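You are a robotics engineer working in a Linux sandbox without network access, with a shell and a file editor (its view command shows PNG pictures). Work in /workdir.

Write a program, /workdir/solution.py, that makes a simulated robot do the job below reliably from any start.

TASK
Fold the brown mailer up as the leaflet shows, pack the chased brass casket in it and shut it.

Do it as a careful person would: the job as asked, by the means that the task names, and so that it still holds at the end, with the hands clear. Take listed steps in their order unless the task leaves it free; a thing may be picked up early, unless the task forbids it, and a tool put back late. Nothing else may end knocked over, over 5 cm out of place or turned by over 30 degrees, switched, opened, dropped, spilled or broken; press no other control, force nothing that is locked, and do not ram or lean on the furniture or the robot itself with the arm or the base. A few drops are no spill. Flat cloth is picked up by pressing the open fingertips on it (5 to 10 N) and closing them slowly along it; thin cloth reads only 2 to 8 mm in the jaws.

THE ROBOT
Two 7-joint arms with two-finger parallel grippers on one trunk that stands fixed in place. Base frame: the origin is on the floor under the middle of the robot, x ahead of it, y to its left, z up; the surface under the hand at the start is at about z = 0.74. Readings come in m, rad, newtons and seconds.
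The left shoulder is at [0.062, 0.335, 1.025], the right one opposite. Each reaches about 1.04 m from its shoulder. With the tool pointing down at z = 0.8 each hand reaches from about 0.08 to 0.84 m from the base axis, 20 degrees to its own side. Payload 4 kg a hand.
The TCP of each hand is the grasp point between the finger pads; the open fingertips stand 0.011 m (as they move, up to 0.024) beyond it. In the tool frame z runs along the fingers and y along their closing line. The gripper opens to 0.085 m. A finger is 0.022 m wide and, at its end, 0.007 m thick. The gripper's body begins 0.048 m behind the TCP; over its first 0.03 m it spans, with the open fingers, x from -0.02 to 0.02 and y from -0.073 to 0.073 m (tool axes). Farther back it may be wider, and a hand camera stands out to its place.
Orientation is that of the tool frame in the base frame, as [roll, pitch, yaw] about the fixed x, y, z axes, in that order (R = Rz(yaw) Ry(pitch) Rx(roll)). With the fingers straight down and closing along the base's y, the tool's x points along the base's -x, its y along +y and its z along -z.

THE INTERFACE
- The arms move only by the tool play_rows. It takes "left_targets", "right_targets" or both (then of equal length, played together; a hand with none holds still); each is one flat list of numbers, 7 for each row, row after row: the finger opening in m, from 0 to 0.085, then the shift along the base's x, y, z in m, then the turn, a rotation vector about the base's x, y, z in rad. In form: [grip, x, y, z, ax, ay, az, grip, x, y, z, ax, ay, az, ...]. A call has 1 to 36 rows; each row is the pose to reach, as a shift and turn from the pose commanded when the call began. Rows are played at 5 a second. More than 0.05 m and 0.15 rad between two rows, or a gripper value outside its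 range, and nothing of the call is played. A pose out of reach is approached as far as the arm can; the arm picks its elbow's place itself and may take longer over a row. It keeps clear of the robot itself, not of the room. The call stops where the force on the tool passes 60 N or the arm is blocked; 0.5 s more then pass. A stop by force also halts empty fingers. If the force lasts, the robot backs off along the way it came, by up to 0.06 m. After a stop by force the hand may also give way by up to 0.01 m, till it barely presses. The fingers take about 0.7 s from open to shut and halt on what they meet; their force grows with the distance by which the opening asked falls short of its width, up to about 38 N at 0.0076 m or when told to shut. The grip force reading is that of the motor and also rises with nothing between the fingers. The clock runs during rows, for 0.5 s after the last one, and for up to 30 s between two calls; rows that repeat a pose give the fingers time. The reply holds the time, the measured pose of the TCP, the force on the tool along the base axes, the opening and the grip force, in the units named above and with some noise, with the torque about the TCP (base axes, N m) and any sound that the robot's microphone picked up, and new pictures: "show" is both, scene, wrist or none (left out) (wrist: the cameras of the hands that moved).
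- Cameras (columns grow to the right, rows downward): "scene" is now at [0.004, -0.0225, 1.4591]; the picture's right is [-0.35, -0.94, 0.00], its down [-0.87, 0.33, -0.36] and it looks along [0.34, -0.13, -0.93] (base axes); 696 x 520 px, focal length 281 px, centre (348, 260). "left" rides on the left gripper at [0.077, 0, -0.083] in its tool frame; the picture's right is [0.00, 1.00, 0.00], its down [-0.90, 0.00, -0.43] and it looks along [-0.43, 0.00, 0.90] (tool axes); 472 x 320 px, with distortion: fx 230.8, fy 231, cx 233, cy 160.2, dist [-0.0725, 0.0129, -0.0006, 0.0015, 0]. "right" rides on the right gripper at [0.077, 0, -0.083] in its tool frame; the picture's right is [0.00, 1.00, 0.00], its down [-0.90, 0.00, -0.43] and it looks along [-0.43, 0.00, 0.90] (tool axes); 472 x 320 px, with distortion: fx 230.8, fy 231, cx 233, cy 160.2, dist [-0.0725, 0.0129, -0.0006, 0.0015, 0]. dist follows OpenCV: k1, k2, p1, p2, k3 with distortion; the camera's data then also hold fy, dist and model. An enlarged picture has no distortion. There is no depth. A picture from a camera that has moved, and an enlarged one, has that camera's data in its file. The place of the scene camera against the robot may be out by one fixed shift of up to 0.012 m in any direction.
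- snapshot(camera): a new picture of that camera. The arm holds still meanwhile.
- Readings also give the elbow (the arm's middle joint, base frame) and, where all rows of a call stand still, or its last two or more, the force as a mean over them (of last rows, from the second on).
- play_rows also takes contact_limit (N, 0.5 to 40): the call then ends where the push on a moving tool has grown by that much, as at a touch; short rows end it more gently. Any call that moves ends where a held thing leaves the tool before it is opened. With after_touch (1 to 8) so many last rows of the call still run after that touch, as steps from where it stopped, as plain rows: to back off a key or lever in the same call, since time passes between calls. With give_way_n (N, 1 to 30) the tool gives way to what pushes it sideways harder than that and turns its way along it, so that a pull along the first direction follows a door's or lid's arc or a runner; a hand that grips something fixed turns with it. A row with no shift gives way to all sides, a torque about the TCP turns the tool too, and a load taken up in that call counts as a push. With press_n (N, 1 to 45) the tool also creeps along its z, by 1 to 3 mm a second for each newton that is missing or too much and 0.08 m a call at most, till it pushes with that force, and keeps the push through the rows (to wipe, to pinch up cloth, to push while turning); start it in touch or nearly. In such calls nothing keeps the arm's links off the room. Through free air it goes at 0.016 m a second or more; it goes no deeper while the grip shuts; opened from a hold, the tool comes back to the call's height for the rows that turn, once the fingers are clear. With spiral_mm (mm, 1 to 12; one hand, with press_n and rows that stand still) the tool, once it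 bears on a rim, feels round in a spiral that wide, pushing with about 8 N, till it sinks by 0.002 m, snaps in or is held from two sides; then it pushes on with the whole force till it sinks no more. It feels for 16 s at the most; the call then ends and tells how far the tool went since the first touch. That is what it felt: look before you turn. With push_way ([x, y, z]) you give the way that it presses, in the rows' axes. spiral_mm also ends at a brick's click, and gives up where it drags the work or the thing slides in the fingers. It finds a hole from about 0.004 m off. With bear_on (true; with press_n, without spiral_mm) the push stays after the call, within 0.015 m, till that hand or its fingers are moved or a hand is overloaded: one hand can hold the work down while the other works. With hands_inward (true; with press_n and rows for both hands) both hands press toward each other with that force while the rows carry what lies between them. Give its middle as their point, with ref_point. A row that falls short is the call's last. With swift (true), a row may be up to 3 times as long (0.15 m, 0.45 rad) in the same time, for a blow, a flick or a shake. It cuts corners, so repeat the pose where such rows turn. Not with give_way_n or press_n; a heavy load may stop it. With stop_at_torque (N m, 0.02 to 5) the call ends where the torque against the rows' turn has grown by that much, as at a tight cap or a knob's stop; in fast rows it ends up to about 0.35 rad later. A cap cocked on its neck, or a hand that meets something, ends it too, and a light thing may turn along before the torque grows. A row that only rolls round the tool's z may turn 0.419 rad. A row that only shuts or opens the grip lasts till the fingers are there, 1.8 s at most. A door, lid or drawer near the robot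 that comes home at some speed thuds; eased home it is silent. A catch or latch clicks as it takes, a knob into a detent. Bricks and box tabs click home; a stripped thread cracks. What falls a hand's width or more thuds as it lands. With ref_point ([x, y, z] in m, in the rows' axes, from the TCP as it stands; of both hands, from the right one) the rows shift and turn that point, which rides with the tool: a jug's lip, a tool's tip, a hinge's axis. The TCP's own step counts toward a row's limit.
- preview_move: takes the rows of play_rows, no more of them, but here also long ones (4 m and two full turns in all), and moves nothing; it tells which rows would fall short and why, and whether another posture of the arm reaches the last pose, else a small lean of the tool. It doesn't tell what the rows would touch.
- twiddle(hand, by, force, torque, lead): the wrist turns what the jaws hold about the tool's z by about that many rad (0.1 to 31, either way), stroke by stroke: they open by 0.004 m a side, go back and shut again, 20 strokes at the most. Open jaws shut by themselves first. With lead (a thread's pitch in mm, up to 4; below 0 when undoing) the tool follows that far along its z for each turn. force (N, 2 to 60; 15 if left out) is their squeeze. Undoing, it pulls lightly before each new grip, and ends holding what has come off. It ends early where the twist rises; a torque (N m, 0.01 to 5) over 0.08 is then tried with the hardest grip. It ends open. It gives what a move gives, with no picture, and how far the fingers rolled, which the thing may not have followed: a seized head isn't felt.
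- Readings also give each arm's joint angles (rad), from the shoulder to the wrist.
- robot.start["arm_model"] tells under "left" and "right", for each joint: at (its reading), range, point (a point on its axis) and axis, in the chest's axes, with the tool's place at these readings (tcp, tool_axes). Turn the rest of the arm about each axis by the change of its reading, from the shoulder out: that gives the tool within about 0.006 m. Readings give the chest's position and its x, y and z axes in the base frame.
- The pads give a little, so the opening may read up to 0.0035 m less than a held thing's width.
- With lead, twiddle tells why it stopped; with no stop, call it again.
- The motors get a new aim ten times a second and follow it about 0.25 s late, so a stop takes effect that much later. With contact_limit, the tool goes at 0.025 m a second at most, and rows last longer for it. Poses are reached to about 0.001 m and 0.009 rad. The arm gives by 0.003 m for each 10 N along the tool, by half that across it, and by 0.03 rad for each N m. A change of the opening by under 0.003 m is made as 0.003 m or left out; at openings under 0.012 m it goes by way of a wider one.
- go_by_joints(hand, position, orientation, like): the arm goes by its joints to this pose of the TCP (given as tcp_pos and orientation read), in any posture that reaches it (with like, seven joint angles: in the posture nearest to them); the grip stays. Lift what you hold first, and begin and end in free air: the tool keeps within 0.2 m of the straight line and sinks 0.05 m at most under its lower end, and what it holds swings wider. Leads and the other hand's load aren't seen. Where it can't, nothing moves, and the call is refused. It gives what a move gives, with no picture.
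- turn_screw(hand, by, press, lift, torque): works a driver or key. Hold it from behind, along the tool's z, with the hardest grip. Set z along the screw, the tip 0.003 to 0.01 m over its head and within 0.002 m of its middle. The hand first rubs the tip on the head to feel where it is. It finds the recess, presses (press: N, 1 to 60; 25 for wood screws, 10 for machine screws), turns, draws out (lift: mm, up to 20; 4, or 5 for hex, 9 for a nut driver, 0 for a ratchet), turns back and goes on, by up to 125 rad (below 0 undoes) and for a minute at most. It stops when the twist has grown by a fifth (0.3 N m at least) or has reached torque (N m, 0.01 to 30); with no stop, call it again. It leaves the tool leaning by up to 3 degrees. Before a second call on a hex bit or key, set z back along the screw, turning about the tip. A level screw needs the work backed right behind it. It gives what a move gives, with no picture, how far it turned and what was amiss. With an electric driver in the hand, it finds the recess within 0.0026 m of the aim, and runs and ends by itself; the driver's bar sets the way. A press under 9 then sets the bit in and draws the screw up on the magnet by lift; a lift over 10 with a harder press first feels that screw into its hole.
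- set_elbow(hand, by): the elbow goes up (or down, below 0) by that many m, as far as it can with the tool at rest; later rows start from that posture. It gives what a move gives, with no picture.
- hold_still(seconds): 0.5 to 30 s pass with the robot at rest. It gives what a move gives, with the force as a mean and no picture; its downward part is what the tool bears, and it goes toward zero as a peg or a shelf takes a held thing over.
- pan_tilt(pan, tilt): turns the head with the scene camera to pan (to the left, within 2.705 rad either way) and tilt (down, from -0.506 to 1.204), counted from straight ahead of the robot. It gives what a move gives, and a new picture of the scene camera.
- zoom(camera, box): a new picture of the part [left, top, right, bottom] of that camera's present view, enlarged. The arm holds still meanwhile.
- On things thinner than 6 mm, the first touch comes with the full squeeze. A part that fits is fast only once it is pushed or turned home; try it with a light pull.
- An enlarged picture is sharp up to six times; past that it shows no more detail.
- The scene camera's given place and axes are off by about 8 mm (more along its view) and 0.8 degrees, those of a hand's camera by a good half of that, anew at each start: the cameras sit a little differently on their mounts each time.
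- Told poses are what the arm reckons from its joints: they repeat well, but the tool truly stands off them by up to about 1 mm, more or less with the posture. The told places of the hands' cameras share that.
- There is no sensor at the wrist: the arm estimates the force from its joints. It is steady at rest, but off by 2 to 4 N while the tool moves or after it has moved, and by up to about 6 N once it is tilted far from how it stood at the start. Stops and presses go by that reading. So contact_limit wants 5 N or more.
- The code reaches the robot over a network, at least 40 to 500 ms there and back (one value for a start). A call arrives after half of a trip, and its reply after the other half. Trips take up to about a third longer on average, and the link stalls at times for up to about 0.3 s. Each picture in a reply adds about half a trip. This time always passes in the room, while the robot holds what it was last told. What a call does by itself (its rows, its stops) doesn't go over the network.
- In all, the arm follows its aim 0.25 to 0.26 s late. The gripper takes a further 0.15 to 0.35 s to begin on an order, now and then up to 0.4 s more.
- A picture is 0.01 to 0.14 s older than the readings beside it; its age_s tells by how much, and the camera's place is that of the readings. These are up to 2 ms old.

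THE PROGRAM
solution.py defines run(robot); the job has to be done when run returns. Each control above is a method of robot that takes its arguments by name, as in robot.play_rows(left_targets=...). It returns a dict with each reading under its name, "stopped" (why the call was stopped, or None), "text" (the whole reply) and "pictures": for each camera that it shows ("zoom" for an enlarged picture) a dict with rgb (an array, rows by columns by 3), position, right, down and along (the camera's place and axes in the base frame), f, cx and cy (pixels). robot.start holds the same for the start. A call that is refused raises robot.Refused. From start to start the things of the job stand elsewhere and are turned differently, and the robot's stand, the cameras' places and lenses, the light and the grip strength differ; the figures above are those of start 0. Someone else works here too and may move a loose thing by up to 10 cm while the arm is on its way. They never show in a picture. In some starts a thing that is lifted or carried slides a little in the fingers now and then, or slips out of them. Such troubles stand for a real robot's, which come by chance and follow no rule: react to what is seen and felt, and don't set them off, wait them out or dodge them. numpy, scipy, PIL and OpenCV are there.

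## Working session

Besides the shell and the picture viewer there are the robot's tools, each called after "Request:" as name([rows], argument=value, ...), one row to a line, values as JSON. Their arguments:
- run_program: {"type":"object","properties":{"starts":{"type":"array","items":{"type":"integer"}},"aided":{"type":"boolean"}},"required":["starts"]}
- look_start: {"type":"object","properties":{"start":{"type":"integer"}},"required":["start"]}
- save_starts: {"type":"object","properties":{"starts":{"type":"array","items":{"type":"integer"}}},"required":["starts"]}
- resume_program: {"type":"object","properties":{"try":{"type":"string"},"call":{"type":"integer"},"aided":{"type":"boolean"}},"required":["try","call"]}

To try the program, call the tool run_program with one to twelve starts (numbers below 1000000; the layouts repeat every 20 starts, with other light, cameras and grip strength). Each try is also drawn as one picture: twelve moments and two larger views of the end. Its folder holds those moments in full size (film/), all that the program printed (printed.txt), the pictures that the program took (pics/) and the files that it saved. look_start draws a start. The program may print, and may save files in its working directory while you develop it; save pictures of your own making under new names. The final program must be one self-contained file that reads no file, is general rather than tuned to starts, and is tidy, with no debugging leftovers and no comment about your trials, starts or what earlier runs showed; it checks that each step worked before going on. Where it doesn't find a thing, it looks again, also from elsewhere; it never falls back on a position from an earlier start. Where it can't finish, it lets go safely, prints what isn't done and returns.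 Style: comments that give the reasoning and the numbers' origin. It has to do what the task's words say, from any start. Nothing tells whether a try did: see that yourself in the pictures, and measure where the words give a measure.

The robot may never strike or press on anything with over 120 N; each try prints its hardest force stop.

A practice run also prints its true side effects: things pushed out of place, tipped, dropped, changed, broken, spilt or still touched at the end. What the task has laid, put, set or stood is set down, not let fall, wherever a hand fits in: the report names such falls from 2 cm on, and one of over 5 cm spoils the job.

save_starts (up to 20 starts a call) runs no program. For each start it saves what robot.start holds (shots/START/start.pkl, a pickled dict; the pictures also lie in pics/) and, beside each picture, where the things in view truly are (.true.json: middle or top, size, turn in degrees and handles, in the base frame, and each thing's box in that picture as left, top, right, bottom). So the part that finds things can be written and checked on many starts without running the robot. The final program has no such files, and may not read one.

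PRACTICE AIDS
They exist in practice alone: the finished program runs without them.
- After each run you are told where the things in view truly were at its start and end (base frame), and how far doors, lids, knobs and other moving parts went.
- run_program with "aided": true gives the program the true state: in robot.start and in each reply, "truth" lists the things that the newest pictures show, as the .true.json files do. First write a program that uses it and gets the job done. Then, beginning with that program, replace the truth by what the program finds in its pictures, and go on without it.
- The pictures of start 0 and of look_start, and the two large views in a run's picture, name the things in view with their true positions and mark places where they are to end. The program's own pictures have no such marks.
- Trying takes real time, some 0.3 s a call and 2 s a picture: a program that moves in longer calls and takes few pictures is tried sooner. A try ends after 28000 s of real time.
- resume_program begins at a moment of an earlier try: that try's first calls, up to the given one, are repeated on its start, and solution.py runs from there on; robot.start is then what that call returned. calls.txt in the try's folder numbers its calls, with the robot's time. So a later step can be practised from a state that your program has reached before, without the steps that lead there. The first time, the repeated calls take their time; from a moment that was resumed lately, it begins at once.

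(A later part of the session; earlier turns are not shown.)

```bash
cd /workdir; cat src/b_vision.py | head -620
```

```text
# ---------------------------------------------------------------- the mailer's shape

Panel = namedtuple("Panel", "parent hinge out outline")


def blank_panels():
    """The flat blank as measured in pictures: each panel's parent, a point of its crease, the way
    from that crease into it, and its outline."""
    def both(half):
        return half + [(-u, v) for u, v in half[::-1]]

    notch = [(10.5 * sin(a), -111 + 10.5 * cos(a)) for a in (0, 30, 60, 90)]
    corner = [(56.5 + 22 * cos(a), 243.5 + 22 * sin(a)) for a in (0, 22, 45, 68, 90)]
    panels = {
        "base": Panel(None, (0, 0), (0, 1), both([(93, -54), (93, 54)])),
        "front wall": Panel("base", (0, -54), (0, -1), both(notch + [(90.5, -111), (90.5, -54)])),
        "back wall": Panel("base", (0, 54), (0, 1), both([(90.5, 54), (90.5, 111)])),
        "lid": Panel("back wall", (0, 111), (0, 1), both([(82, 111), (82, 215.5)])),
        "tuck": Panel("lid", (0, 215.5), (0, 1), both([(78.5, 215.5)] + corner)),
    }
    inner = [(157, 52.5), (213.4, 49), (213.4, 40), (216.5, 38), (216.5, 19), (213.4, 17)]
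    wing = [(82, 113), (90, 114.5), (100, 119.5), (110, 130), (120, 142), (130, 158), (130, 193), (82, 209.5)]
    for s, side in HAND.items():
        def add(name, parent, u, outline):
            panels[f"{side} {name}"] = Panel(parent, (s * u, 0), (s, 0), [(s * a, b) for a, b in outline])

        for e, end in END.items():
            add(f"{end} ear", f"{end} wall", 90,
                [(u, e * v) for u, v in ((90, 57), (137, 57), (140.5, 61), (140.5, 93), (116, 107.5), (90, 108))])
        add("outer wall", "base", 93, [(93, 56), (150, 56), (150, -56), (93, -56)])
        add("wall top", f"{side} outer wall", 150, [(150, 52.5), (157, 52.5), (157, -52.5), (150, -52.5)])
        add("inner wall", f"{side} wall top", 157, inner + [(u, -v) for u, v in inner[::-1]])
        add("wing", "lid", 82, wing)
    return panels


class Shape:
    """The jointed blank. Its state is x, y, yaw and then the fold of each panel against its parent."""

    def __init__(self):
        self.panels = blank_panels()
        self.names = list(self.panels)
        self.parent = [self.names.index(p.parent) if p.parent else -1 for p in self.panels.values()]
        self.hinge = np.array([(*p.hinge, CARD / 2) for p in self.panels.values()])
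        self.axis = np.array([np.cross((*p.out, 0), EZ) for p in self.panels.values()])
        self.map = np.full((600, 600), 255, np.uint8)       # which panel lies where, 1 mm a cell
        for k, p in enumerate(self.panels.values()):
            cv2.fillPoly(self.map, [np.int32((np.array(p.outline) + 300) * 16)], k, shift=4)
        samples = []
        for k, p in enumerate(self.panels.values()):
            ring = np.array(p.outline, float)
            for a, b in zip(ring, np.roll(ring, -1, 0)):
                n = int(np.linalg.norm(b - a) / 5 + 0.3)
                for t in (np.arange(n) + 0.5) / max(n, 1):
                    point, along = a + (b - a) * t, unit(b - a)
                    out = np.array([along[1], -along[0]])
                    out *= -1 if self.panel_at(point + 2.5 * out) == k else 1
                    beyond = self.panel_at(point + 2.5 * out)
                    if beyond == 255 or self.parent[beyond] != k:   # a crease counts with its child only
                        samples.append((k, beyond == self.parent[k], *point, CARD / 2, *along, 0, *out, 0))
        samples = np.array(samples)
        self.owner, self.crease = samples[:, 0].astype(int), samples[:, 1] > 0
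        self.points, self.along, self.out = np.split(samples[:, 2:], 3, 1)

    def index(self, name):
        return 2 + self.names.index(name)

    def panel_at(self, points):
        cell = np.clip(np.rint(points[..., :2] + 300), 0, 599).astype(int)
        return self.map[cell[..., 1], cell[..., 0]]

    def placed(self, state):
        """Rotation and shift that take each panel from the flat blank to where it is."""
        folds = Rotation.from_rotvec(self.axis * np.radians(state[2:, None])).as_matrix()
        frame = Frame(*state[:3])
        R, t = [frame.R], [frame.origin]
        for fold, parent, hinge in list(zip(folds, self.parent, self.hinge))[1:]:
            R.append(R[parent] @ fold)
            t.append(t[parent] + R[parent] @ (hinge - fold @ hinge))
        return np.array(R), np.array(t)

    def world(self, placed, owner, points):
        return np.einsum("nij,nj->ni", placed[0][owner], points) + placed[1][owner]

    def edges(self, state, view):
        """The edge samples that a view shows: their numbers, places on the flat blank, places in
        the room and directions."""
        R, t = placed = self.placed(state)
        eye = np.einsum("kji,kj->ki", R, view.eye - t)      # the camera as each panel sees it
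        to_eye = eye[self.owner] - self.points
        # Where the cut face turns away, the edge seen is that of the nearer skin.
        skin = self.crease | (np.sum(to_eye * self.out, 1) < 0)
        flat = self.points + np.outer(skin * np.sign(to_eye[:, 2]) * CARD / 2, EZ)
        points = self.world(placed, self.owner, flat)
        shown = view.shows(points) & ~(self.crease & (abs(state[2 + self.owner]) < 30))
        for k in range(len(R)):
            local = (points - t[k]) @ R[k]
            ray = eye[k] - local
            part = (CARD / 2 - local[:, 2]) / np.where(abs(ray[:, 2]) > 1e-6, ray[:, 2], 1e-6)
            between = (part * np.linalg.norm(ray, axis=1) > 4) & (part < 1) & (self.owner != k)
            shown &= ~(between & (self.panel_at(local + part[:, None] * ray) == k))
        chosen = np.flatnonzero(shown)
        along = np.einsum("nij,nj->ni", R[self.owner[chosen]], self.along[chosen])
        return chosen, flat[chosen], points[chosen], along


# ---------------------------------------------------------------- pictures

def sample(image, pixels):
    """An image's values at any array of pixel positions."""
    flat = np.float32(pixels).reshape(-1, 2)
    padded = np.resize(flat, (len(flat) // 4096 + 1, 4096, 2))
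    values = cv2.remap(image, padded, None, cv2.INTER_LINEAR)
    return values.reshape(-1, *image.shape[2:])[:len(flat)].reshape(*pixels.shape[:-1], *image.shape[2:])


def camera_place(picture):
    return np.array(picture["position"]) * 1000, np.array([picture[k] for k in ("right", "down", "along")]).T


def arm_spheres(arms, camera):
    """Centres and radii of balls that cover what of the robot can stand in a camera's way."""
    balls = []
    for hand in HAND.values():
        tcp, R, opening = pose = arms.measured(hand)
        rods = [(pose.tip + R @ (0, s * (opening / 2 + 4), -8), tcp + R @ (0, s * 52, -55), 17) for s in HAND]
        if hand != camera:
            wrist, elbow = tcp + R @ (0, 0, -315), np.array(arms.reply[hand + "_elbow"]) * 1000
            rods += [(tcp + R @ (0, -50, -70), tcp + R @ (0, 50, -70), 28), (tcp + R @ (0, 0, -95), wrist, 55),
                     (tcp + R @ (75, 0, -95), tcp + R @ (45, 0, -160), 42), (wrist, elbow, 60)]
        for a, b, r in rods:
            balls += [(*p, r) for p in np.linspace(a, b, int(np.linalg.norm(b - a) / r * 1.5) + 2)]
    return np.array(balls)


class View:
    """An enlarged (so undistorted) picture, with the correction of its camera's told place."""

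    def __init__(self, camera, picture, balls):
        self.camera, self.balls = camera, balls
        self.log = np.log(np.float32(picture["rgb"]) + 8)   # contrast then does not depend on the light
        self.f, self.centre = picture["f"], np.array([picture["cx"], picture["cy"]]) - 0.5
        self.told = camera_place(picture)
        self.tensors = {}
        self.correct(np.zeros(6))

    def correct(self, error):
        eye, axes = self.told
        self.eye, self.axes = eye + axes @ error[:3], axes @ turn(error[3:])

    def project(self, points):
        d = (points - self.eye) @ self.axes
        return self.centre + self.f * d[..., :2] / np.maximum(d[..., 2:], 1)

    def shows(self, points):
        pixels = self.project(points)
        shown = np.all((pixels > 4) & (pixels < np.array(self.log.shape[1::-1]) - 5), -1)
        ray = points - self.eye
        far = np.linalg.norm(ray, axis=-1)
        for ball in self.balls:
            centre = ball[:3] - self.eye
            depth = ray @ centre / far
            shown &= (centre @ centre - depth ** 2 > ball[3] ** 2) | (depth > far + ball[3]) | (depth < 0)
        return shown

    def across(self, points, along):
        """Pixels of edge samples, the unit normals of their edges, and pixels per mm there."""
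        pixels = self.project(points)
        step = self.project(points + along) - pixels
        normals = step[..., ::-1] * (1, -1) / (np.linalg.norm(step, axis=-1, keepdims=True) + 1e-9)
        return pixels, normals, self.f / np.linalg.norm(points - self.eye, axis=-1)

    def contrast(self, pixels, normals, blur):
        """From 0 to 1, how plain an edge with these normals is, in the picture blurred by so many pixels."""
        blur = max(0.5, 2 ** (round(2 * np.log2(blur)) / 2))
        if blur not in self.tensors:
            dy, dx = np.gradient(cv2.GaussianBlur(self.log, (0, 0), blur), axis=(0, 1))
            tensor = np.dstack([(dx * dx - dy * dy).mean(2), (2 * dx * dy).mean(2)]) * 2 * np.pi * (blur ** 2 + 1)
            self.tensors[blur] = cv2.GaussianBlur(np.float32(tensor), (0, 0), blur)
        tensor, (nx, ny) = sample(self.tensors[blur], pixels), np.moveaxis(normals, -1, 0)
        square = np.maximum(tensor[..., 0] * (nx * nx - ny * ny) + tensor[..., 1] * 2 * nx * ny, 0)
        return square / (square + 0.15 ** 2)                # wood grain stays under a step of 15 %

    def plan(self, xs, ys, height=0.0):
        """The level plane so high over the table as seen from above (rows x, columns y), and what of it shows."""
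        grid = np.dstack([*np.meshgrid(xs, ys, indexing="ij"), np.full((len(xs), len(ys)), TABLE + height)])
        return sample(self.log, self.project(grid)), self.shows(grid)


class Eyes:
    """The three cameras, each with the correction of its told place."""

    def __init__(self, arms):
        self.arms = arms
        self.wide = dict(arms.robot.start["pictures"])
        self.errors = {camera: np.zeros(6) for camera in ("scene", *HAND.values())}

    def turn_head(self, pan, tilt):
        self.wide["scene"] = self.arms.call("pan_tilt", pan=pan, tilt=tilt)["pictures"]["scene"]

    def view(self, camera, points):
        """An enlarged view of these points; None if they lie outside that camera's picture."""
        wide = self.wide[camera]
        eye, axes = camera_place(wide)
        if camera != "scene":
            tcp, R, _ = self.arms.measured(camera)
            eye, axes = tcp + R @ (77, 0, -83), R @ turn(EY, -25.5) @ turn(EZ, 90)
        d = (points - eye) @ axes
        pixels = (wide["cx"], wide["cy"]) + wide["f"] * d[:, :2] / np.maximum(d[:, 2:], 1)
        box = np.clip([pixels.min(0), pixels.max(0)], 0, wide["rgb"].shape[1::-1])
        if min(box[1] - box[0]) < 30:
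            return None
        picture = self.arms.call("zoom", camera=camera, box=[int(x) for x in box.flat])["pictures"]["zoom"]
        view = View(camera, picture, arm_spheres(self.arms, camera))
        view.correct(self.errors[camera])
        return view


# ---------------------------------------------------------------- the table and what else is on it

def find_casket(view, around, span, floor=0.0):
    """The casket's frame, u along its length, or None. Its lid is a brass rim round a purple oval."""
    def best(x, y, span, cell, yaws):
        steps = np.arange(-span - 56, span + 57, cell)
        red, green, blue = np.moveaxis(view.plan(x + steps, y + steps, floor + CASKET[2])[0], 2, 0)
        yellow = np.clip(1.5 * green - blue - 0.5 * red, -0.3, 0.8)
        near = np.arange(-54, 54.1, cell)
        grid, found = np.dstack(np.meshgrid(near, near, indexing="ij")), []
        for yaw in yaws:
            u, v = abs(grid @ polar(yaw)), abs(grid @ polar(yaw + 90))
            oval = np.hypot(u / 39, v / 19.5) < 1
            rim = (u < CASKET[0] / 2) & (v < CASKET[1] / 2) & ~oval
            match = cv2.matchTemplate(np.float32(yellow), np.float32(rim / rim.sum() - oval / oval.sum()), cv2.TM_CCORR)
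            _, score, _, (column, row) = cv2.minMaxLoc(match)
            found.append((score, x + steps[row] + 54, y + steps[column] + 54, yaw))
        return max(found)

    _, x, y, yaw = best(*around[:2], span, 3, range(0, 180, 10))
    score, *place = best(x, y, 6, 0.5, yaw + np.arange(-8, 8.1))
    return Frame(*place) if score > 0.33 else None          # the lid gives about 0.6, wood and card under 0.2


class Table:
    """The table's front edge and the room left by the leaflet, from a view of the whole top."""
    XS, YS = np.arange(100.0, 900, 2), np.arange(-560.0, 400, 2)

    def __init__(self, view, blank):
        log, shown = view.plan(self.XS, self.YS)
        card = sample(view.log, view.project(blank.world([(u, v, 0) for u in (-50, 0, 50) for v in range(0, 200, 10)])))
        red, _, blue = np.moveaxis(cv2.blur(log, (3, 3)) - np.median(card, 0), 2, 0)
        # Against the card, wood is about 0.1 warmer (log red over blue), paper 0.3 colder, floor colder still.
        warm = red - blue
        rise = np.roll(warm + red / 2, -3, 0) - np.roll(warm + red / 2, 3, 0)
        columns, lines = np.flatnonzero(abs(self.YS + 50) < 300), []
        for slope in np.arange(-0.1, 0.11, 0.01):
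            rows = np.arange(22, 140)[:, None] + np.rint(slope * self.YS[columns] / 2).astype(int)
            score = np.clip(rise[rows, columns], -0.3, 0.6).mean(1) * (warm[rows + 10, columns].mean(1) > -0.15)
            lines.append((score.max(), self.XS[22 + score.argmax()], slope))
        _, self.edge, self.slope = max(lines)
        paper = shown & (blue > -0.35) & (warm < -0.11) & (self.XS > self.edge + 250)[:, None]
        _, blobs, sizes, _ = cv2.connectedComponentsWithStats(np.uint8(paper))
        paper = np.uint8(paper & (sizes[blobs, cv2.CC_STAT_AREA] > 800))      # not the casket's inlay
        paper[-1] = 1
        # The leaflet leans back, so all that lies behind its foot is taken.
        self.room = 2 * cv2.distanceTransform(1 - np.maximum.accumulate(paper), cv2.DIST_L2, 5)

    def inside(self, points):
        """How far points lie behind the front edge."""
        return points[..., 0] - self.edge - self.slope * points[..., 1]

    def clearance(self, points):
        """The least distance of any of the points from the leaflet."""
        cells = np.clip((points[:, :2] - (self.XS[0], self.YS[0])) / 2, 0, np.array(self.room.shape) - 1)
        return self.room[tuple(cells.astype(int).T)].min()


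# ---------------------------------------------------------------- fitting the shape to pictures

def plainness(shape, state, views):
    """The contrast at every edge sample that the views should show. Its mean is over 0.8 for the flat
    blank and about 0.65 once card stands before card; misplaced, it is about 0.3."""
    values = [np.zeros(1)]
    for view in views:
        chosen, _, points, along = shape.edges(state, view)
        if len(chosen):
            pixels, normals, scale = view.across(points, along)
            values.append(view.contrast(pixels, normals, 1.2 * np.median(scale)))
    return np.concatenate(values)


def merit(shape, state, views):
    """Edges that are there count for a state, those that are missing against it."""
    return np.sum(plainness(shape, state, views) - 0.3)


def search_place(shape, state, view, span, swing, step=15):
    """Tries the shape, folded as it is, at places within span mm and swing degrees; the best fit."""
    _, _, points, along = shape.edges(state, view)
    if len(points) < 10:
        return state
    every = len(points) // 130 + 1
    frame = Frame(*state[:3])
    points, along = frame.local(points[::every]), along[::every] @ frame.R
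    steps = np.arange(-span, span + 1, step)
    shifts = np.stack(np.meshgrid(steps, steps, [0]), -1).reshape(-1, 1, 3)
    blur = 0.45 * step * view.f / np.linalg.norm(frame.origin - view.eye)
    found = []
    for yaw in state[2] + np.arange(-swing, swing + 0.1, step / 3):
        frame = Frame(*state[:2], yaw)
        pixels, normals, _ = view.across(frame.world(points) + shifts, along @ frame.R.T)
        score = view.contrast(pixels, normals, blur).sum(1)
        found += [(score[k], *(frame.place + shifts[k, 0])) for k in np.argsort(-score)[:6]]
    # On so coarse a grid the leaflet's ruling can score as well: refine several and then compare.
    places = []
    for _, *place in sorted(found, reverse=True):
        if len(places) < 6 and all(max(abs(np.subtract(place, p)) / (step, step, step / 3)) > 2.5 for p in places):
            places.append(place)
    slack = np.r_[20, 20, 5, np.zeros(len(state) - 3)]
    fits = [refine(shape, np.r_[place, state[3:]], [view], slack, reaches=(step, 8, 5, 3, 2)) for place in places]
    return max(fits, key=lambda state: merit(shape, state, [view]))


def nearest_edges(shape, state, view, reach):
    """Pairs the shape's edge samples with the plainest nearby edges across them."""
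    chosen, flat, points, along = shape.edges(state, view)
    if len(chosen) < 10:
        return None
    pixels, normals, scale = view.across(points, along)
    steps = np.linspace(-2, 2, 41)
    lines = pixels[:, None] + (reach * scale[:, None] * steps)[..., None] * normals[:, None]
    profile = view.contrast(lines, normals[:, None], max(0.6, reach / 5) * np.median(scale))
    peaks = (profile[:, 1:-1] > profile[:, :-2]) & (profile[:, 1:-1] >= profile[:, 2:])
    rank = peaks * profile[:, 1:-1] * np.exp(-steps[1:-1] ** 2 / 2)
    rows, best = np.arange(len(chosen)), rank.argmax(1) + 1
    weight = profile[rows, best] * (rank.max(1) > 0.05)
    return shape.owner[chosen], flat, lines[rows, best], normals / scale[:, None], weight


def refine(shape, state, views, slack, errors=None, reaches=(6, 4, 2.5, 1.5, 1.2), pairs=None):
    """Robust least squares of the state, which is trusted to within slack. With errors (for each
    camera a shift and a turn in its own axes) these are fitted too, and changed in place.
    Pairs, if given, are those of the first round."""
    cameras = list(errors or ())
    prior = np.r_[state, np.zeros(6 * len(cameras))]
    slack = np.r_[slack, np.tile([10, 10, 10, 1, 1, 1], len(cameras))]
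    x, free = np.concatenate([state] + [errors[c] for c in cameras]), np.flatnonzero(slack)

    def unpack(x):
        for camera, error in zip(cameras, x[len(state):].reshape(-1, 6)):
            errors[camera] = error
            for view in views:
                if view.camera == camera:
                    view.correct(error)
        return x[:len(state)]

    def gaps(x, pairs):
        placed = shape.placed(unpack(x))
        return np.concatenate([np.sum((view.project(shape.world(placed, owner, flat)) - found) * normals, 1)
                               for view, (owner, flat, found, normals, _) in pairs])

    for reach in reaches:
        pairs = pairs or [(view, nearest_edges(shape, unpack(x), view, reach)) for view in views]
        pairs = [pair for pair in pairs if pair[1]]
        if not pairs:
            break
        gap, weight = gaps(x, pairs), np.concatenate([pair[1][4] for pair in pairs])
        J = np.column_stack([(gaps(x + 0.05 * e, pairs) - gap) / 0.05 for e in np.eye(len(x))[free]])
        change, hold = np.zeros(len(free)), 4 / slack[free] ** 2    # one sample is good to about 2 mm
        for _ in range(6):
            Jw = J.T * weight / (1 + ((gap + J @ change) / (0.5 * reach)) ** 2)
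            change = np.linalg.solve(Jw @ J + np.diag(hold), hold * (prior - x)[free] - Jw @ gap)
        x[free] += change
        pairs = None
    return unpack(x)


def calibrate(shape, state, views, errors):
    """The blank's place and the cameras' errors. Before that the views may disagree by 40 mm, too much
    to tell which edge is which, so each finds the blank by itself first."""
    pairs = [(view, nearest_edges(shape, search_place(shape, state, view, 60, 7, 10), view, 5)) for view in views]
    slack = np.r_[30, 30, 5, np.zeros(len(state) - 3)]
    return refine(shape, state, views, slack, errors, (30, 8, 6, 4, 2.5, 1.5, 1.2, 1.2), pairs)



def fit(shape, guesses, views, creases):
    """The state that best explains the views. A fit only finds edges near its guess, so each crease that
    was worked on is also tried at all other angles: that tells a fold that failed from one that took."""
    def refined(state):
        slack = np.r_[5, 5, 3, np.where(abs(state[3:]) > 3, 5, 0.5)]
        slack[creases] = 10
        return refine(shape, state, views, slack)

    def best(states):
        return max(states, key=lambda state: merit(shape, state, views))

    state = best(refined(guess) for guess in guesses)
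    for crease in creases * 2:
        other = best(np.r_[state[:crease], a, state[crease + 1:]] for a in range(-45, 135, 5))
        if abs(other[crease] - state[crease]) > 7:
            other = refined(other)
            if merit(shape, other, views) > merit(shape, state, views) + 6:     # more than clutter gives
                state = other
    return state
```

```bash
cd /workdir; sed -n 1,400p src/c_job.py
```

```text
# ---------------------------------------------------------------- how fingers meet card

SIDE = ("outer wall", "wall top", "inner wall")
LID_ROW = (57, 104.5, 50)        # back wall, lid and tuck flap, from crease to crease
SIDE_ROW = (57, 7, 56.4)         # likewise the three panels of a side
LID_HINGE = np.array([0, 54.7, 58.4])    # once the walls stand


def chain(lengths, folds, short=0.0):
    """Where a row of hinged panels ends (r, w), less short mm, and the slope of its last panel."""
    slopes = np.cumsum(folds)
    return (0, CARD / 2) + polar(slopes) @ lengths - short * polar(slopes[-1]), slopes[-1]


def side_outcomes(s, *folds):
    """The folds given, and those in which a side is left when its roll springs open."""
    return [{f"{HAND[s]} {name}": a for name, a in zip(SIDE, angles)} for angles in (*folds, (51, 41, 58), (51, 56, 25))]


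def touching(point, normal, R, depth=18):
    """Where the shut fingertips are when their last depth mm lie on a panel through this point."""
    corners = np.array([(x, y * (7 + z / 5), -z) for x in (-11, 11) for y in (-1, 1) for z in (0, depth)])
    return point + normal * (CARD / 2 - min(corners @ R.T @ normal))


def lid_axes(rise):
    """The way along a lid that has risen so far from shut, and the normal of its inner face."""
    return np.array([0, -cos(rise), sin(rise)]), np.array([0, -sin(rise), -cos(rise)])


class Section:
    """The upright plane across a crease of the base: r runs outward from it and w up.
    The fingers close along r, and a positive lean takes the wrist outward."""

    def __init__(self, box, crease, out, roll):
        self.box, self.crease, self.out, self.roll = box, np.r_[crease, 0], np.r_[out, 0], roll

    def tips(self, q, lean, opening=0.0):
        R = turn(np.cross(EZ, self.out), lean) @ down(self.roll)
        return self.box.tip(self.crease + q[0] * self.out + q[1] * EZ, R, opening)

    def pad(self, q, lean):
        """The outer finger of the half open hand, with the end of its pad at q."""
        return self.tips(q - 25 * polar(-lean), lean, 50)

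    def under(self, edge, slope, lean, depth):
        """That pad bears the edge of a panel with this slope, depth mm up from the fingertip."""
        return self.pad(edge - depth * polar(max(slope, 90 - lean)) + CARD / 2 * polar(slope - 90), lean)


# ---------------------------------------------------------------- the job

SECOND_X = 458                   # how far ahead of the robot both arms reach all round the standing walls
FRONT = Frame(430, -110, -90)    # the middle of where the two arms work
ASIDE = {s: FRONT.tip((s * 300, 0, 235), down(-s * 30), 85) for s in HAND}
# Joint angles there with the elbow up and the last joint free to turn as far as the work needs.
POSTURE = {1: [-1.09, 0.57, -1.34, 1.77, 0.58, 1.28, 2.22], -1: [0.22, 0.28, -0.17, 1.74, 0.05, 1.13, 2.21]}

# What a step is called, its moves, the test that it worked, and the folds that it may leave, the likeliest first.
Step = namedtuple("Step", "what act done outcomes tries", defaults=((), 3))


class Job:
    """Creased card keeps about 0.62 of the angle at which it is held for some seconds, less 4 degrees.
    So each flap is folded well past where it has to stay, while the other hand pins the card."""

    def __init__(self, robot):
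        self.arms = Arms(robot)
        self.eyes = Eyes(self.arms)
        self.shape = Shape()
        self.state = np.zeros(len(self.shape.names) + 2)
        self.table = self.casket = None
        self.pins = {}

    @property
    def box(self):
        return Frame(*self.state[:3])

    def fold(self, name):
        return self.state[self.shape.index(name)]

    def side_folds(self, s):
        return [self.fold(f"{HAND[s]} {name}") for name in SIDE]

    def rise(self):
        return 180 - self.fold("back wall") - self.fold("lid")

    # ------------------------------------------------------------ looking

    def corners(self, state, margin):
        """Points round the mailer that a picture of it should cover."""
        points = self.shape.world(self.shape.placed(state), self.shape.owner, self.shape.points)
        return (points[::4, None] + margin * np.array([EX, -EX, EY, -EY])).reshape(-1, 3)

    def overview(self):
        return self.eyes.view("scene", np.array([(x, y, TABLE) for x in (130, 870) for y in (-520, 420)]))

    def survey(self):
        """Finds the blank, sets the cameras right on it, and notes what lies round it."""
        arms, eyes, shape = self.arms, self.eyes, self.shape
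        self.stand_aside()
        for pan in (-0.2, -0.5, 0.1) * 2:
            eyes.turn_head(pan, 1.1)
            view = self.overview()
            state = search_place(shape, np.r_[FRONT.place, self.state[3:]], view, 260, 180)
            if plainness(shape, state, [view]).mean() < 0.5:
                continue
            # Seen from two rolls of a wrist the blank must lie in one place; that fixes both it and the cameras.
            around = self.corners(state, 70)
            views = [eyes.view("scene", around)]
            for s, hand in HAND.items():
                for roll, place in ((0, (0, -30, 230)), (90, (s * 50, 20, 230))):
                    arms.move(hand, [FRONT.tip(place, down(-s * roll), 85)])
                    views.append(eyes.view(hand, around))
                arms.move(hand, [ASIDE[s]])
            views, errors = [view for view in views if view], {camera: np.zeros(6) for camera in eyes.errors}
            state = calibrate(shape, state, views, errors)
            if len(views) == 5 and min(plainness(shape, state, [view]).mean() for view in views) > 0.68:
                self.state, eyes.errors = state, errors
                self.table = Table(self.overview(), self.box)
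                return
        raise Setback("the cameras do not agree on where the blank lies")

    def look(self, *outcomes):
        """Fits the mailer to what the three cameras show: folded as in one of the outcomes, or as before."""
        shape, guesses = self.shape, []
        for folds in (*outcomes, {}):
            guesses.append(self.state.copy())
            guesses[-1][[shape.index(name) for name in folds]] = list(folds.values())
        creases = [shape.index(name) for name in outcomes[0]] if outcomes else []
        for lost in range(3):
            if lost:        # it may have been moved: search the table, then again with the arms out of the way
                self.park(1, -1)
                if lost > 1:
                    self.stand_aside()
                view = self.overview()
                found = [search_place(shape, guess, view, 150, 45 * lost ** 2) for guess in (guesses[0], guesses[-1])]
                self.state = max(found, key=lambda state: merit(shape, state, [view]))
                guesses = [np.r_[self.state[:3], guess[3:]] for guess in guesses]
            self.park(*(s for s in HAND if s not in self.pins))
            views = [self.eyes.view(camera, self.corners(guesses[0], 40)) for camera in self.eyes.errors]
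            views = [view for view in views if view]
            place = search_place(shape, guesses[0], views[0], 32, 8, 8)[:3]
            state = fit(shape, guesses + [np.r_[place, guess[3:]] for guess in guesses], views, creases)
            if plainness(shape, state, views).mean() > 0.48:
                self.state = state
                return
        raise Setback("the mailer is not to be made out")

    def spot_casket(self):
        """Where the head sees the casket now, or None."""
        self.casket = find_casket(self.overview(), (450, 50), 380)
        return self.casket

    def seek_casket(self):
        """The left arm or the mailer may hide it from the head, so the hands' cameras search too."""
        self.park(1, -1)
        if self.spot_casket():
            return self.casket
        self.stand_aside()
        for s, hand in reversed(HAND.items()):
            for u in (300, 100):
                self.arms.move(hand, [FRONT.tip((s * u, 0, 250), down(), 85)])
                view = self.eyes.view(hand, FRONT.world([(s * u + a, v, 0) for a in (-400, 400) for v in (-150, 400)]))
                self.casket = find_casket(view, FRONT.world((s * u, 50, 0)), 250)
                self.arms.move(hand, [ASIDE[s]])
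                if self.casket or self.spot_casket():
                    return self.casket
        raise Setback("the casket is not to be seen")

    # ------------------------------------------------------------ hands that wait or hold

    def park(self, *sides):
        """Straight up and out to the side, where the hand's camera has the mailer before it."""
        paths = {}
        for s in sides:
            hand, level = HAND[s], Frame(*self.state[:2], -90)
            if self.pins.pop(s, None):
                self.arms.lift(hand)
            here, rest = self.arms.sent[hand], level.tip((s * 210, -20, 150), down(-s * 25, right=s * 8))
            if np.linalg.norm(rest.tip - here.tip) > 15:
                paths[hand] = [here.moved(EZ * max(0, TABLE + 110 - here.tip[2])), rest]
        if paths:
            self.arms.go(paths)

    def stand_aside(self):
        """By the joints, which also unwinds a wrist."""
        for s, hand in HAND.items():
            self.arms.repose(hand, ASIDE[s], POSTURE[s])

    def back_off(self):
        """After a setback: lets go of pinched card, and takes both hands up over the lid and away."""
        arms = self.arms
        for s, hand in sorted(HAND.items(), key=lambda item: item[0] in self.pins):
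            arms.resync(hand)
            if arms.opening(hand) > arms.sent[hand].opening + 1.5:
                arms.grip(hand, arms.opening(hand) + 14, 3)
            for shift in (-35 * arms.sent[hand].R[:, 2], EZ * max(0, TABLE + 185 - arms.sent[hand].tip[2])):
                with suppress(Setback):     # as far as the arm can
                    arms.move(hand, [arms.sent[hand].moved(shift)], 15)
            arms.resync(hand)
        self.pins.clear()
        self.stand_aside()

    def pin(self, s, u, v, R):
        """Shut fingers bear on the card and stay; it slides under about 0.45 of their force."""
        if -s in self.pins:
            self.park(-s)
        if self.pins.get(s) == (u, v):
            return
        if s in self.pins:
            self.park(s)
        hand, box = HAND[s], self.box
        self.arms.move(hand, [box.tip((u, v, w), R) for w in (110, 12)])
        self.pins[s] = (u, v)
        self.arms.move(hand, [box.tip((u, v, -3), R)], 3, contact_limit=6)
        self.arms.press(hand, 37, bear_on=True)

    def pin_base(self, s):
        self.pin(s, s * 25, -5, down(right=s * 13))

    # ------------------------------------------------------------ making room

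    def casket_gap(self, points):
        if self.casket is None:
            return np.inf
        outside = np.maximum(abs(self.casket.local(points)[:, :2]) - CASKET[:2] / 2, 0)
        return np.linalg.norm(outside, axis=1).min()

    def first_place(self):
        """Square to the robot: front wall on the table, room for a hand behind the tuck flap and,
        also once it is pushed back, beside the left wall."""
        def cost(place):
            box = Frame(*place)
            behind = self.table.clearance(box.world([(u, 266, 0) for u in range(-70, 51, 10)]))
            beside = self.casket_gap(box.world([(-217, v, 0) for v in range(-60, 180, 10)]))
            lacks = 85 - self.table.inside(box.origin), 58 - behind, 50 - beside
            return 10 * np.maximum(lacks, 0).sum() + abs(place[0] - 360) + abs(place[1] + 130)

        return np.array(min(((x, y, -90.0) for x in range(315, 440, 5) for y in range(-220, -70, 5)), key=cost))

    def next_place(self, goal):
        """One stroke toward the goal that takes the blank no nearer to the leaflet or the casket."""
        here = self.state[:3]

        def gap(place):
            outline = Frame(*place).world(self.shape.points)
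            return min(self.table.clearance(outline), self.casket_gap(outline), 20)

        def cost(stroke):
            lost = gap(here) - min(gap(here + t * stroke) for t in (0.25, 0.5, 0.75, 1))
            return np.linalg.norm((goal - here - stroke) * (1, 1, 2)) + 20 * max(lost - 1, 0)

        whole = np.clip(goal - here, (-60, -60, -22), (60, 60, 22))
        parts = np.stack(np.meshgrid(*[(1, 0.5, 0)] * 3), -1).reshape(-1, 3)[:-1]
        return here + min(whole * parts, key=cost)

    def has_room(self):
        self.spot_casket()
        return max(abs(self.first_place() - self.state[:3]) / (7, 12, 2.5)) < 1

    def slide(self):
        """Two fingertips on the outer walls draw the flat blank a stroke toward its first place."""
        arms, here, gain = self.arms, self.state[:3].copy(), 1.3    # they slip, so they go further than it has to
        stroke = gain * (self.next_place(self.first_place()) - here)

        def fingers(part, w):
            box = Frame(*(here + part * stroke))
            return {s: Frame(*box.world((s * 122, 0, 0))[:2], -90).tip((0, 0, w), down()) for s in HAND}

        n = int(max(np.linalg.norm(stroke[:2]) / 8, abs(stroke[2]) / 3)) + 1
        arms.go({HAND[s]: [fingers(0, w)[s] for w in (80, 10)] for s in HAND})
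        arms.go({HAND[s]: [fingers(0, 2.5)[s]] for s in HAND}, 4)
        parts = np.r_[0, 0, 0, np.linspace(0, 1, n + 1), 1]
        arms.go({HAND[s]: [fingers(t, 2.5)[s] for t in parts] for s in HAND}, press_n=7, push_way=[0, 0, -1])
        arms.lift(*HAND.values())
        self.state[:3] = here + stroke / gain

    # ------------------------------------------------------------ front and back wall

    def raise_edge(self, hand, cut, lengths, folds):
        """No finger gets under flat card, but a pad pressed against its edge takes it up by friction,
        and it then stays a little raised. Ends on the table outside it; gives the table's height."""
        arms, edge = self.arms, sum(lengths)
        arms.move(hand, [cut.pad((edge + 7, w), 7) for w in (100, 6)])
        arms.move(hand, [cut.pad((edge + 7, -4), 7)], 2, contact_limit=5)
        floor = arms.sent[hand].tip[2] - cut.pad((0, 0), 7).tip[2]
        arms.move(hand, [cut.pad((edge - 4, floor), 7)], 2, press_n=4, push_way=[0, 0, -1])
        arc = [chain(lengths, t * np.array(folds))[0] + (-4, floor - CARD / 2) for t in np.linspace(0, 1, 19)[1:] ** 1.3]
        arms.move(hand, [cut.pad(q, 7) for q in arc + arc[-1:] * 5])
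        arms.move(hand, [cut.pad((edge + 7, w), 12) for w in (arc[-1][1] - 5, 10, floor + 1.7)], 12)
        return floor

    def break_front(self):
        """The front wall is too short to be raised by friction. So it is held flat and the rest of the
        blank is tipped up by the lid's long lever, which leaves that wall standing 16 degrees off the table."""
        arms, cut = self.arms, Section(self.box, (0, 54), (0, 1), -90)

        def bearing(base, wall, lid, tuck, lean, depth, inward):
            edge, slope = chain((108, *LID_ROW), (base, wall, lid, tuck))
            return cut.under(edge - (108 + inward, 0), slope, lean, depth)

        self.pin(-1, 0, -62, down(front=25))
        floor = self.raise_edge("right", cut, LID_ROW, (11, 20, 8))
        arms.move("right", [cut.pad((sum(LID_ROW) - 7, floor + 1.5), 12)], 3)
        keys = [(0, 0, 5, 0, 12, 14, 4), (0, 12, 20, 9, 25, 14, 3), (10, 12, 20, 5, 25, 22, 0),
                (25, 12, 20, 3, 22, 27, 0), (44, 12, 20, 3, 15, 27, 0)]
        arms.move("right", [bearing(*k) for k in blend(keys, 8)[1:]], 15)
        arms.wait(3)
        keys = [(30, 8, 15, 3, 15, 25, 0), (18, 4, 10, 0, 10, 15, 0), (15, 3, 10, 0, 5, 0, -20)]
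        arms.move("right", [bearing(*k) for k in keys], 20)
        arms.move("left", [self.box.tip((0, -62, 25), down(front=25))], 3)
        arms.resync("left")
        del self.pins[-1]

    def overfold(self, hand, cut, start, end):
        """Shut fingers push a wall over. Past 150 degrees its ears would meet the side panels and bend back."""
        def behind(a):
            return cut.tips((0, CARD / 2) + 48 * polar(a) + (CARD / 2 + 7 * abs(sin(a + 25))) * polar(a - 90), 25)

        self.arms.move(hand, [behind(a) for a in np.linspace(start, end, 16)], 8)
        self.arms.insist(hand, behind(end))
        self.arms.wait(8)
        self.arms.move(hand, [behind(a) for a in np.linspace(end, 65, 8)[1:]], 12)

    def back_wall(self):
        """A finger goes under the raised tuck flap and brings up the row of panels, then pushes the wall itself.
        The lid meets the pinning hand and so comes to lean back, out of the way."""
        arms, cut = self.arms, Section(self.box, (0, 54), (0, 1), -90)

        def bearing(lid):
            folds = np.interp(lid, (13, 20, 35, 55), (0, 12, 30, 62)), lid, np.interp(lid, (13, 20, 55), (0, 9, 10))
            edge, slope = chain(LID_ROW, folds)
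            return cut.under(edge - (np.interp(lid, (15, 35), (4, 0)), 0), slope, 25, np.interp(lid, (15, 35), (25, 27)))

        self.pin(-1, 0, -20, down(front=25))
        if self.fold("back wall") < 45:
            if chain(LID_ROW, [self.fold(name) for name in ("back wall", "lid", "tuck")])[0][1] < 12:
                self.raise_edge("right", cut, LID_ROW, (11, 20, 8))
            else:
                arms.move("right", [cut.pad((220, 110), 7)])
            arms.move("right", [cut.pad((220, 8), 15), cut.pad((216, 3), 25)], 25)
            arms.move("right", [cut.pad((195, 3), 25)], 4, contact_limit=5)
            arms.move("right", [bearing(lid) for lid in [*np.linspace(13, 55, 28)] + [55] * 5], 15)
            arms.move("right", [cut.pad(190 * polar(80), 20), cut.pad(232 * polar(68), 10)], 25)
        else:
            arms.move("right", [self.box.tip((200, 200, 200), down(-90))])
        arms.move("right", [cut.tips((191, 190), 5), cut.tips((196, 45), 15)], 25)
        arms.move("right", [cut.tips((126, 35), 25), cut.tips((76, 35), 25)], 15)
        self.overfold("right", cut, 55, 143)
        arms.move("right", [cut.tips((116, 45), 25), cut.tips((146, 150), 10), self.box.tip((230, 150, 200), down(-90))])
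        self.park(1)
        self.park(-1)

    def push_back(self):
        """With the lid up there is room behind: two fingers push the back wall on to where the arms reach well."""
        box, R, far = self.box, down(front=15), SECOND_X - self.state[0]
        self.arms.move("left", [box.tip((0, 0, 110), R), box.tip((0, 0, 40), R),
                                box.tip((0, 10, 30), R, 80), box.tip((0, 30, 8), R, 80)])
        self.arms.move("left", [box.tip((0, 42 + far, 8), R, 80)], 8)
        self.arms.move("left", [box.tip((0, 10 + far, 20), R, 80), box.tip((0, far - 10, 100), down(), 50)])
        self.state[:2] = box.world((0, far, 0))[:2]

    def front_wall(self):
        arms, box = self.arms, self.box
        cut = Section(box, (-45, -54), (0, -1), 90)
        arms.move("left", [box.tip((-100, -110, 120), down()), cut.tips((75, 100), 10)])
        self.pin(1, -10, 18, down(right=30))
        arms.move("left", [cut.tips((72, 9), 20)], 20)
        self.overfold("left", cut, 20, 148)
        arms.move("left", [cut.tips((50, 60), 15), cut.tips((50, 120), 10), box.tip((-160, -100, 150), down())])
        self.park(-1, 1)

    # ------------------------------------------------------------ ears

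    def ear(self, s, e):
        """Shut fingers swing an ear in to 144 degrees; its wall gives a little on the way."""
        arms, hand, box, name = self.arms, HAND[s], self.box, f"{HAND[s]} {END[e]} ear"
        R, first, wall = down(front=8, right=s * 16), min(self.fold(name), 30), self.fold(f"{END[e]} wall")

        def behind(a, gap=0):
            slope = np.interp(a, (first, 60, 110, 150), (wall, 0.3 * wall + 57, 76, 70))
            up, inward = np.array([0, e * cos(slope), sin(slope)]), np.array([0, -e * sin(slope), cos(slope)])
            along, normal = s * cos(a) * EX + sin(a) * inward, s * sin(a) * EX - cos(a) * inward
            point = (s * 90, e * 54, CARD / 2) + 28 * up + np.interp(a, (0, 95, 145), (44, 27, 36)) * along
            return touching(point, normal, R) + gap * normal

        self.pin_base(-s)
        way = [(s * 172, e * 40, 80), (s * 165, *behind(first, 6)[1:]), behind(first, 5)]
        arms.move(hand, [box.tip(p, R) for p in way])
        arms.move(hand, [box.tip(behind(a), R) for a in (*np.linspace(first, 90, 14), *np.linspace(90, 144, 8))], 12)
        arms.wait(3.5)
        way = [behind(a) for a in np.linspace(144, 65, 7)[1:]] + [(s * 170, e * 20, 70)]
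        arms.move(hand, [box.tip(p, R) for p in way], 15)

    def hold_wall(self, s, e, upright):
        """Pinches an ear and by it draws its wall upright; the wall's crease has a band of friction and stays."""
        hand, box = HAND[s], self.box
```

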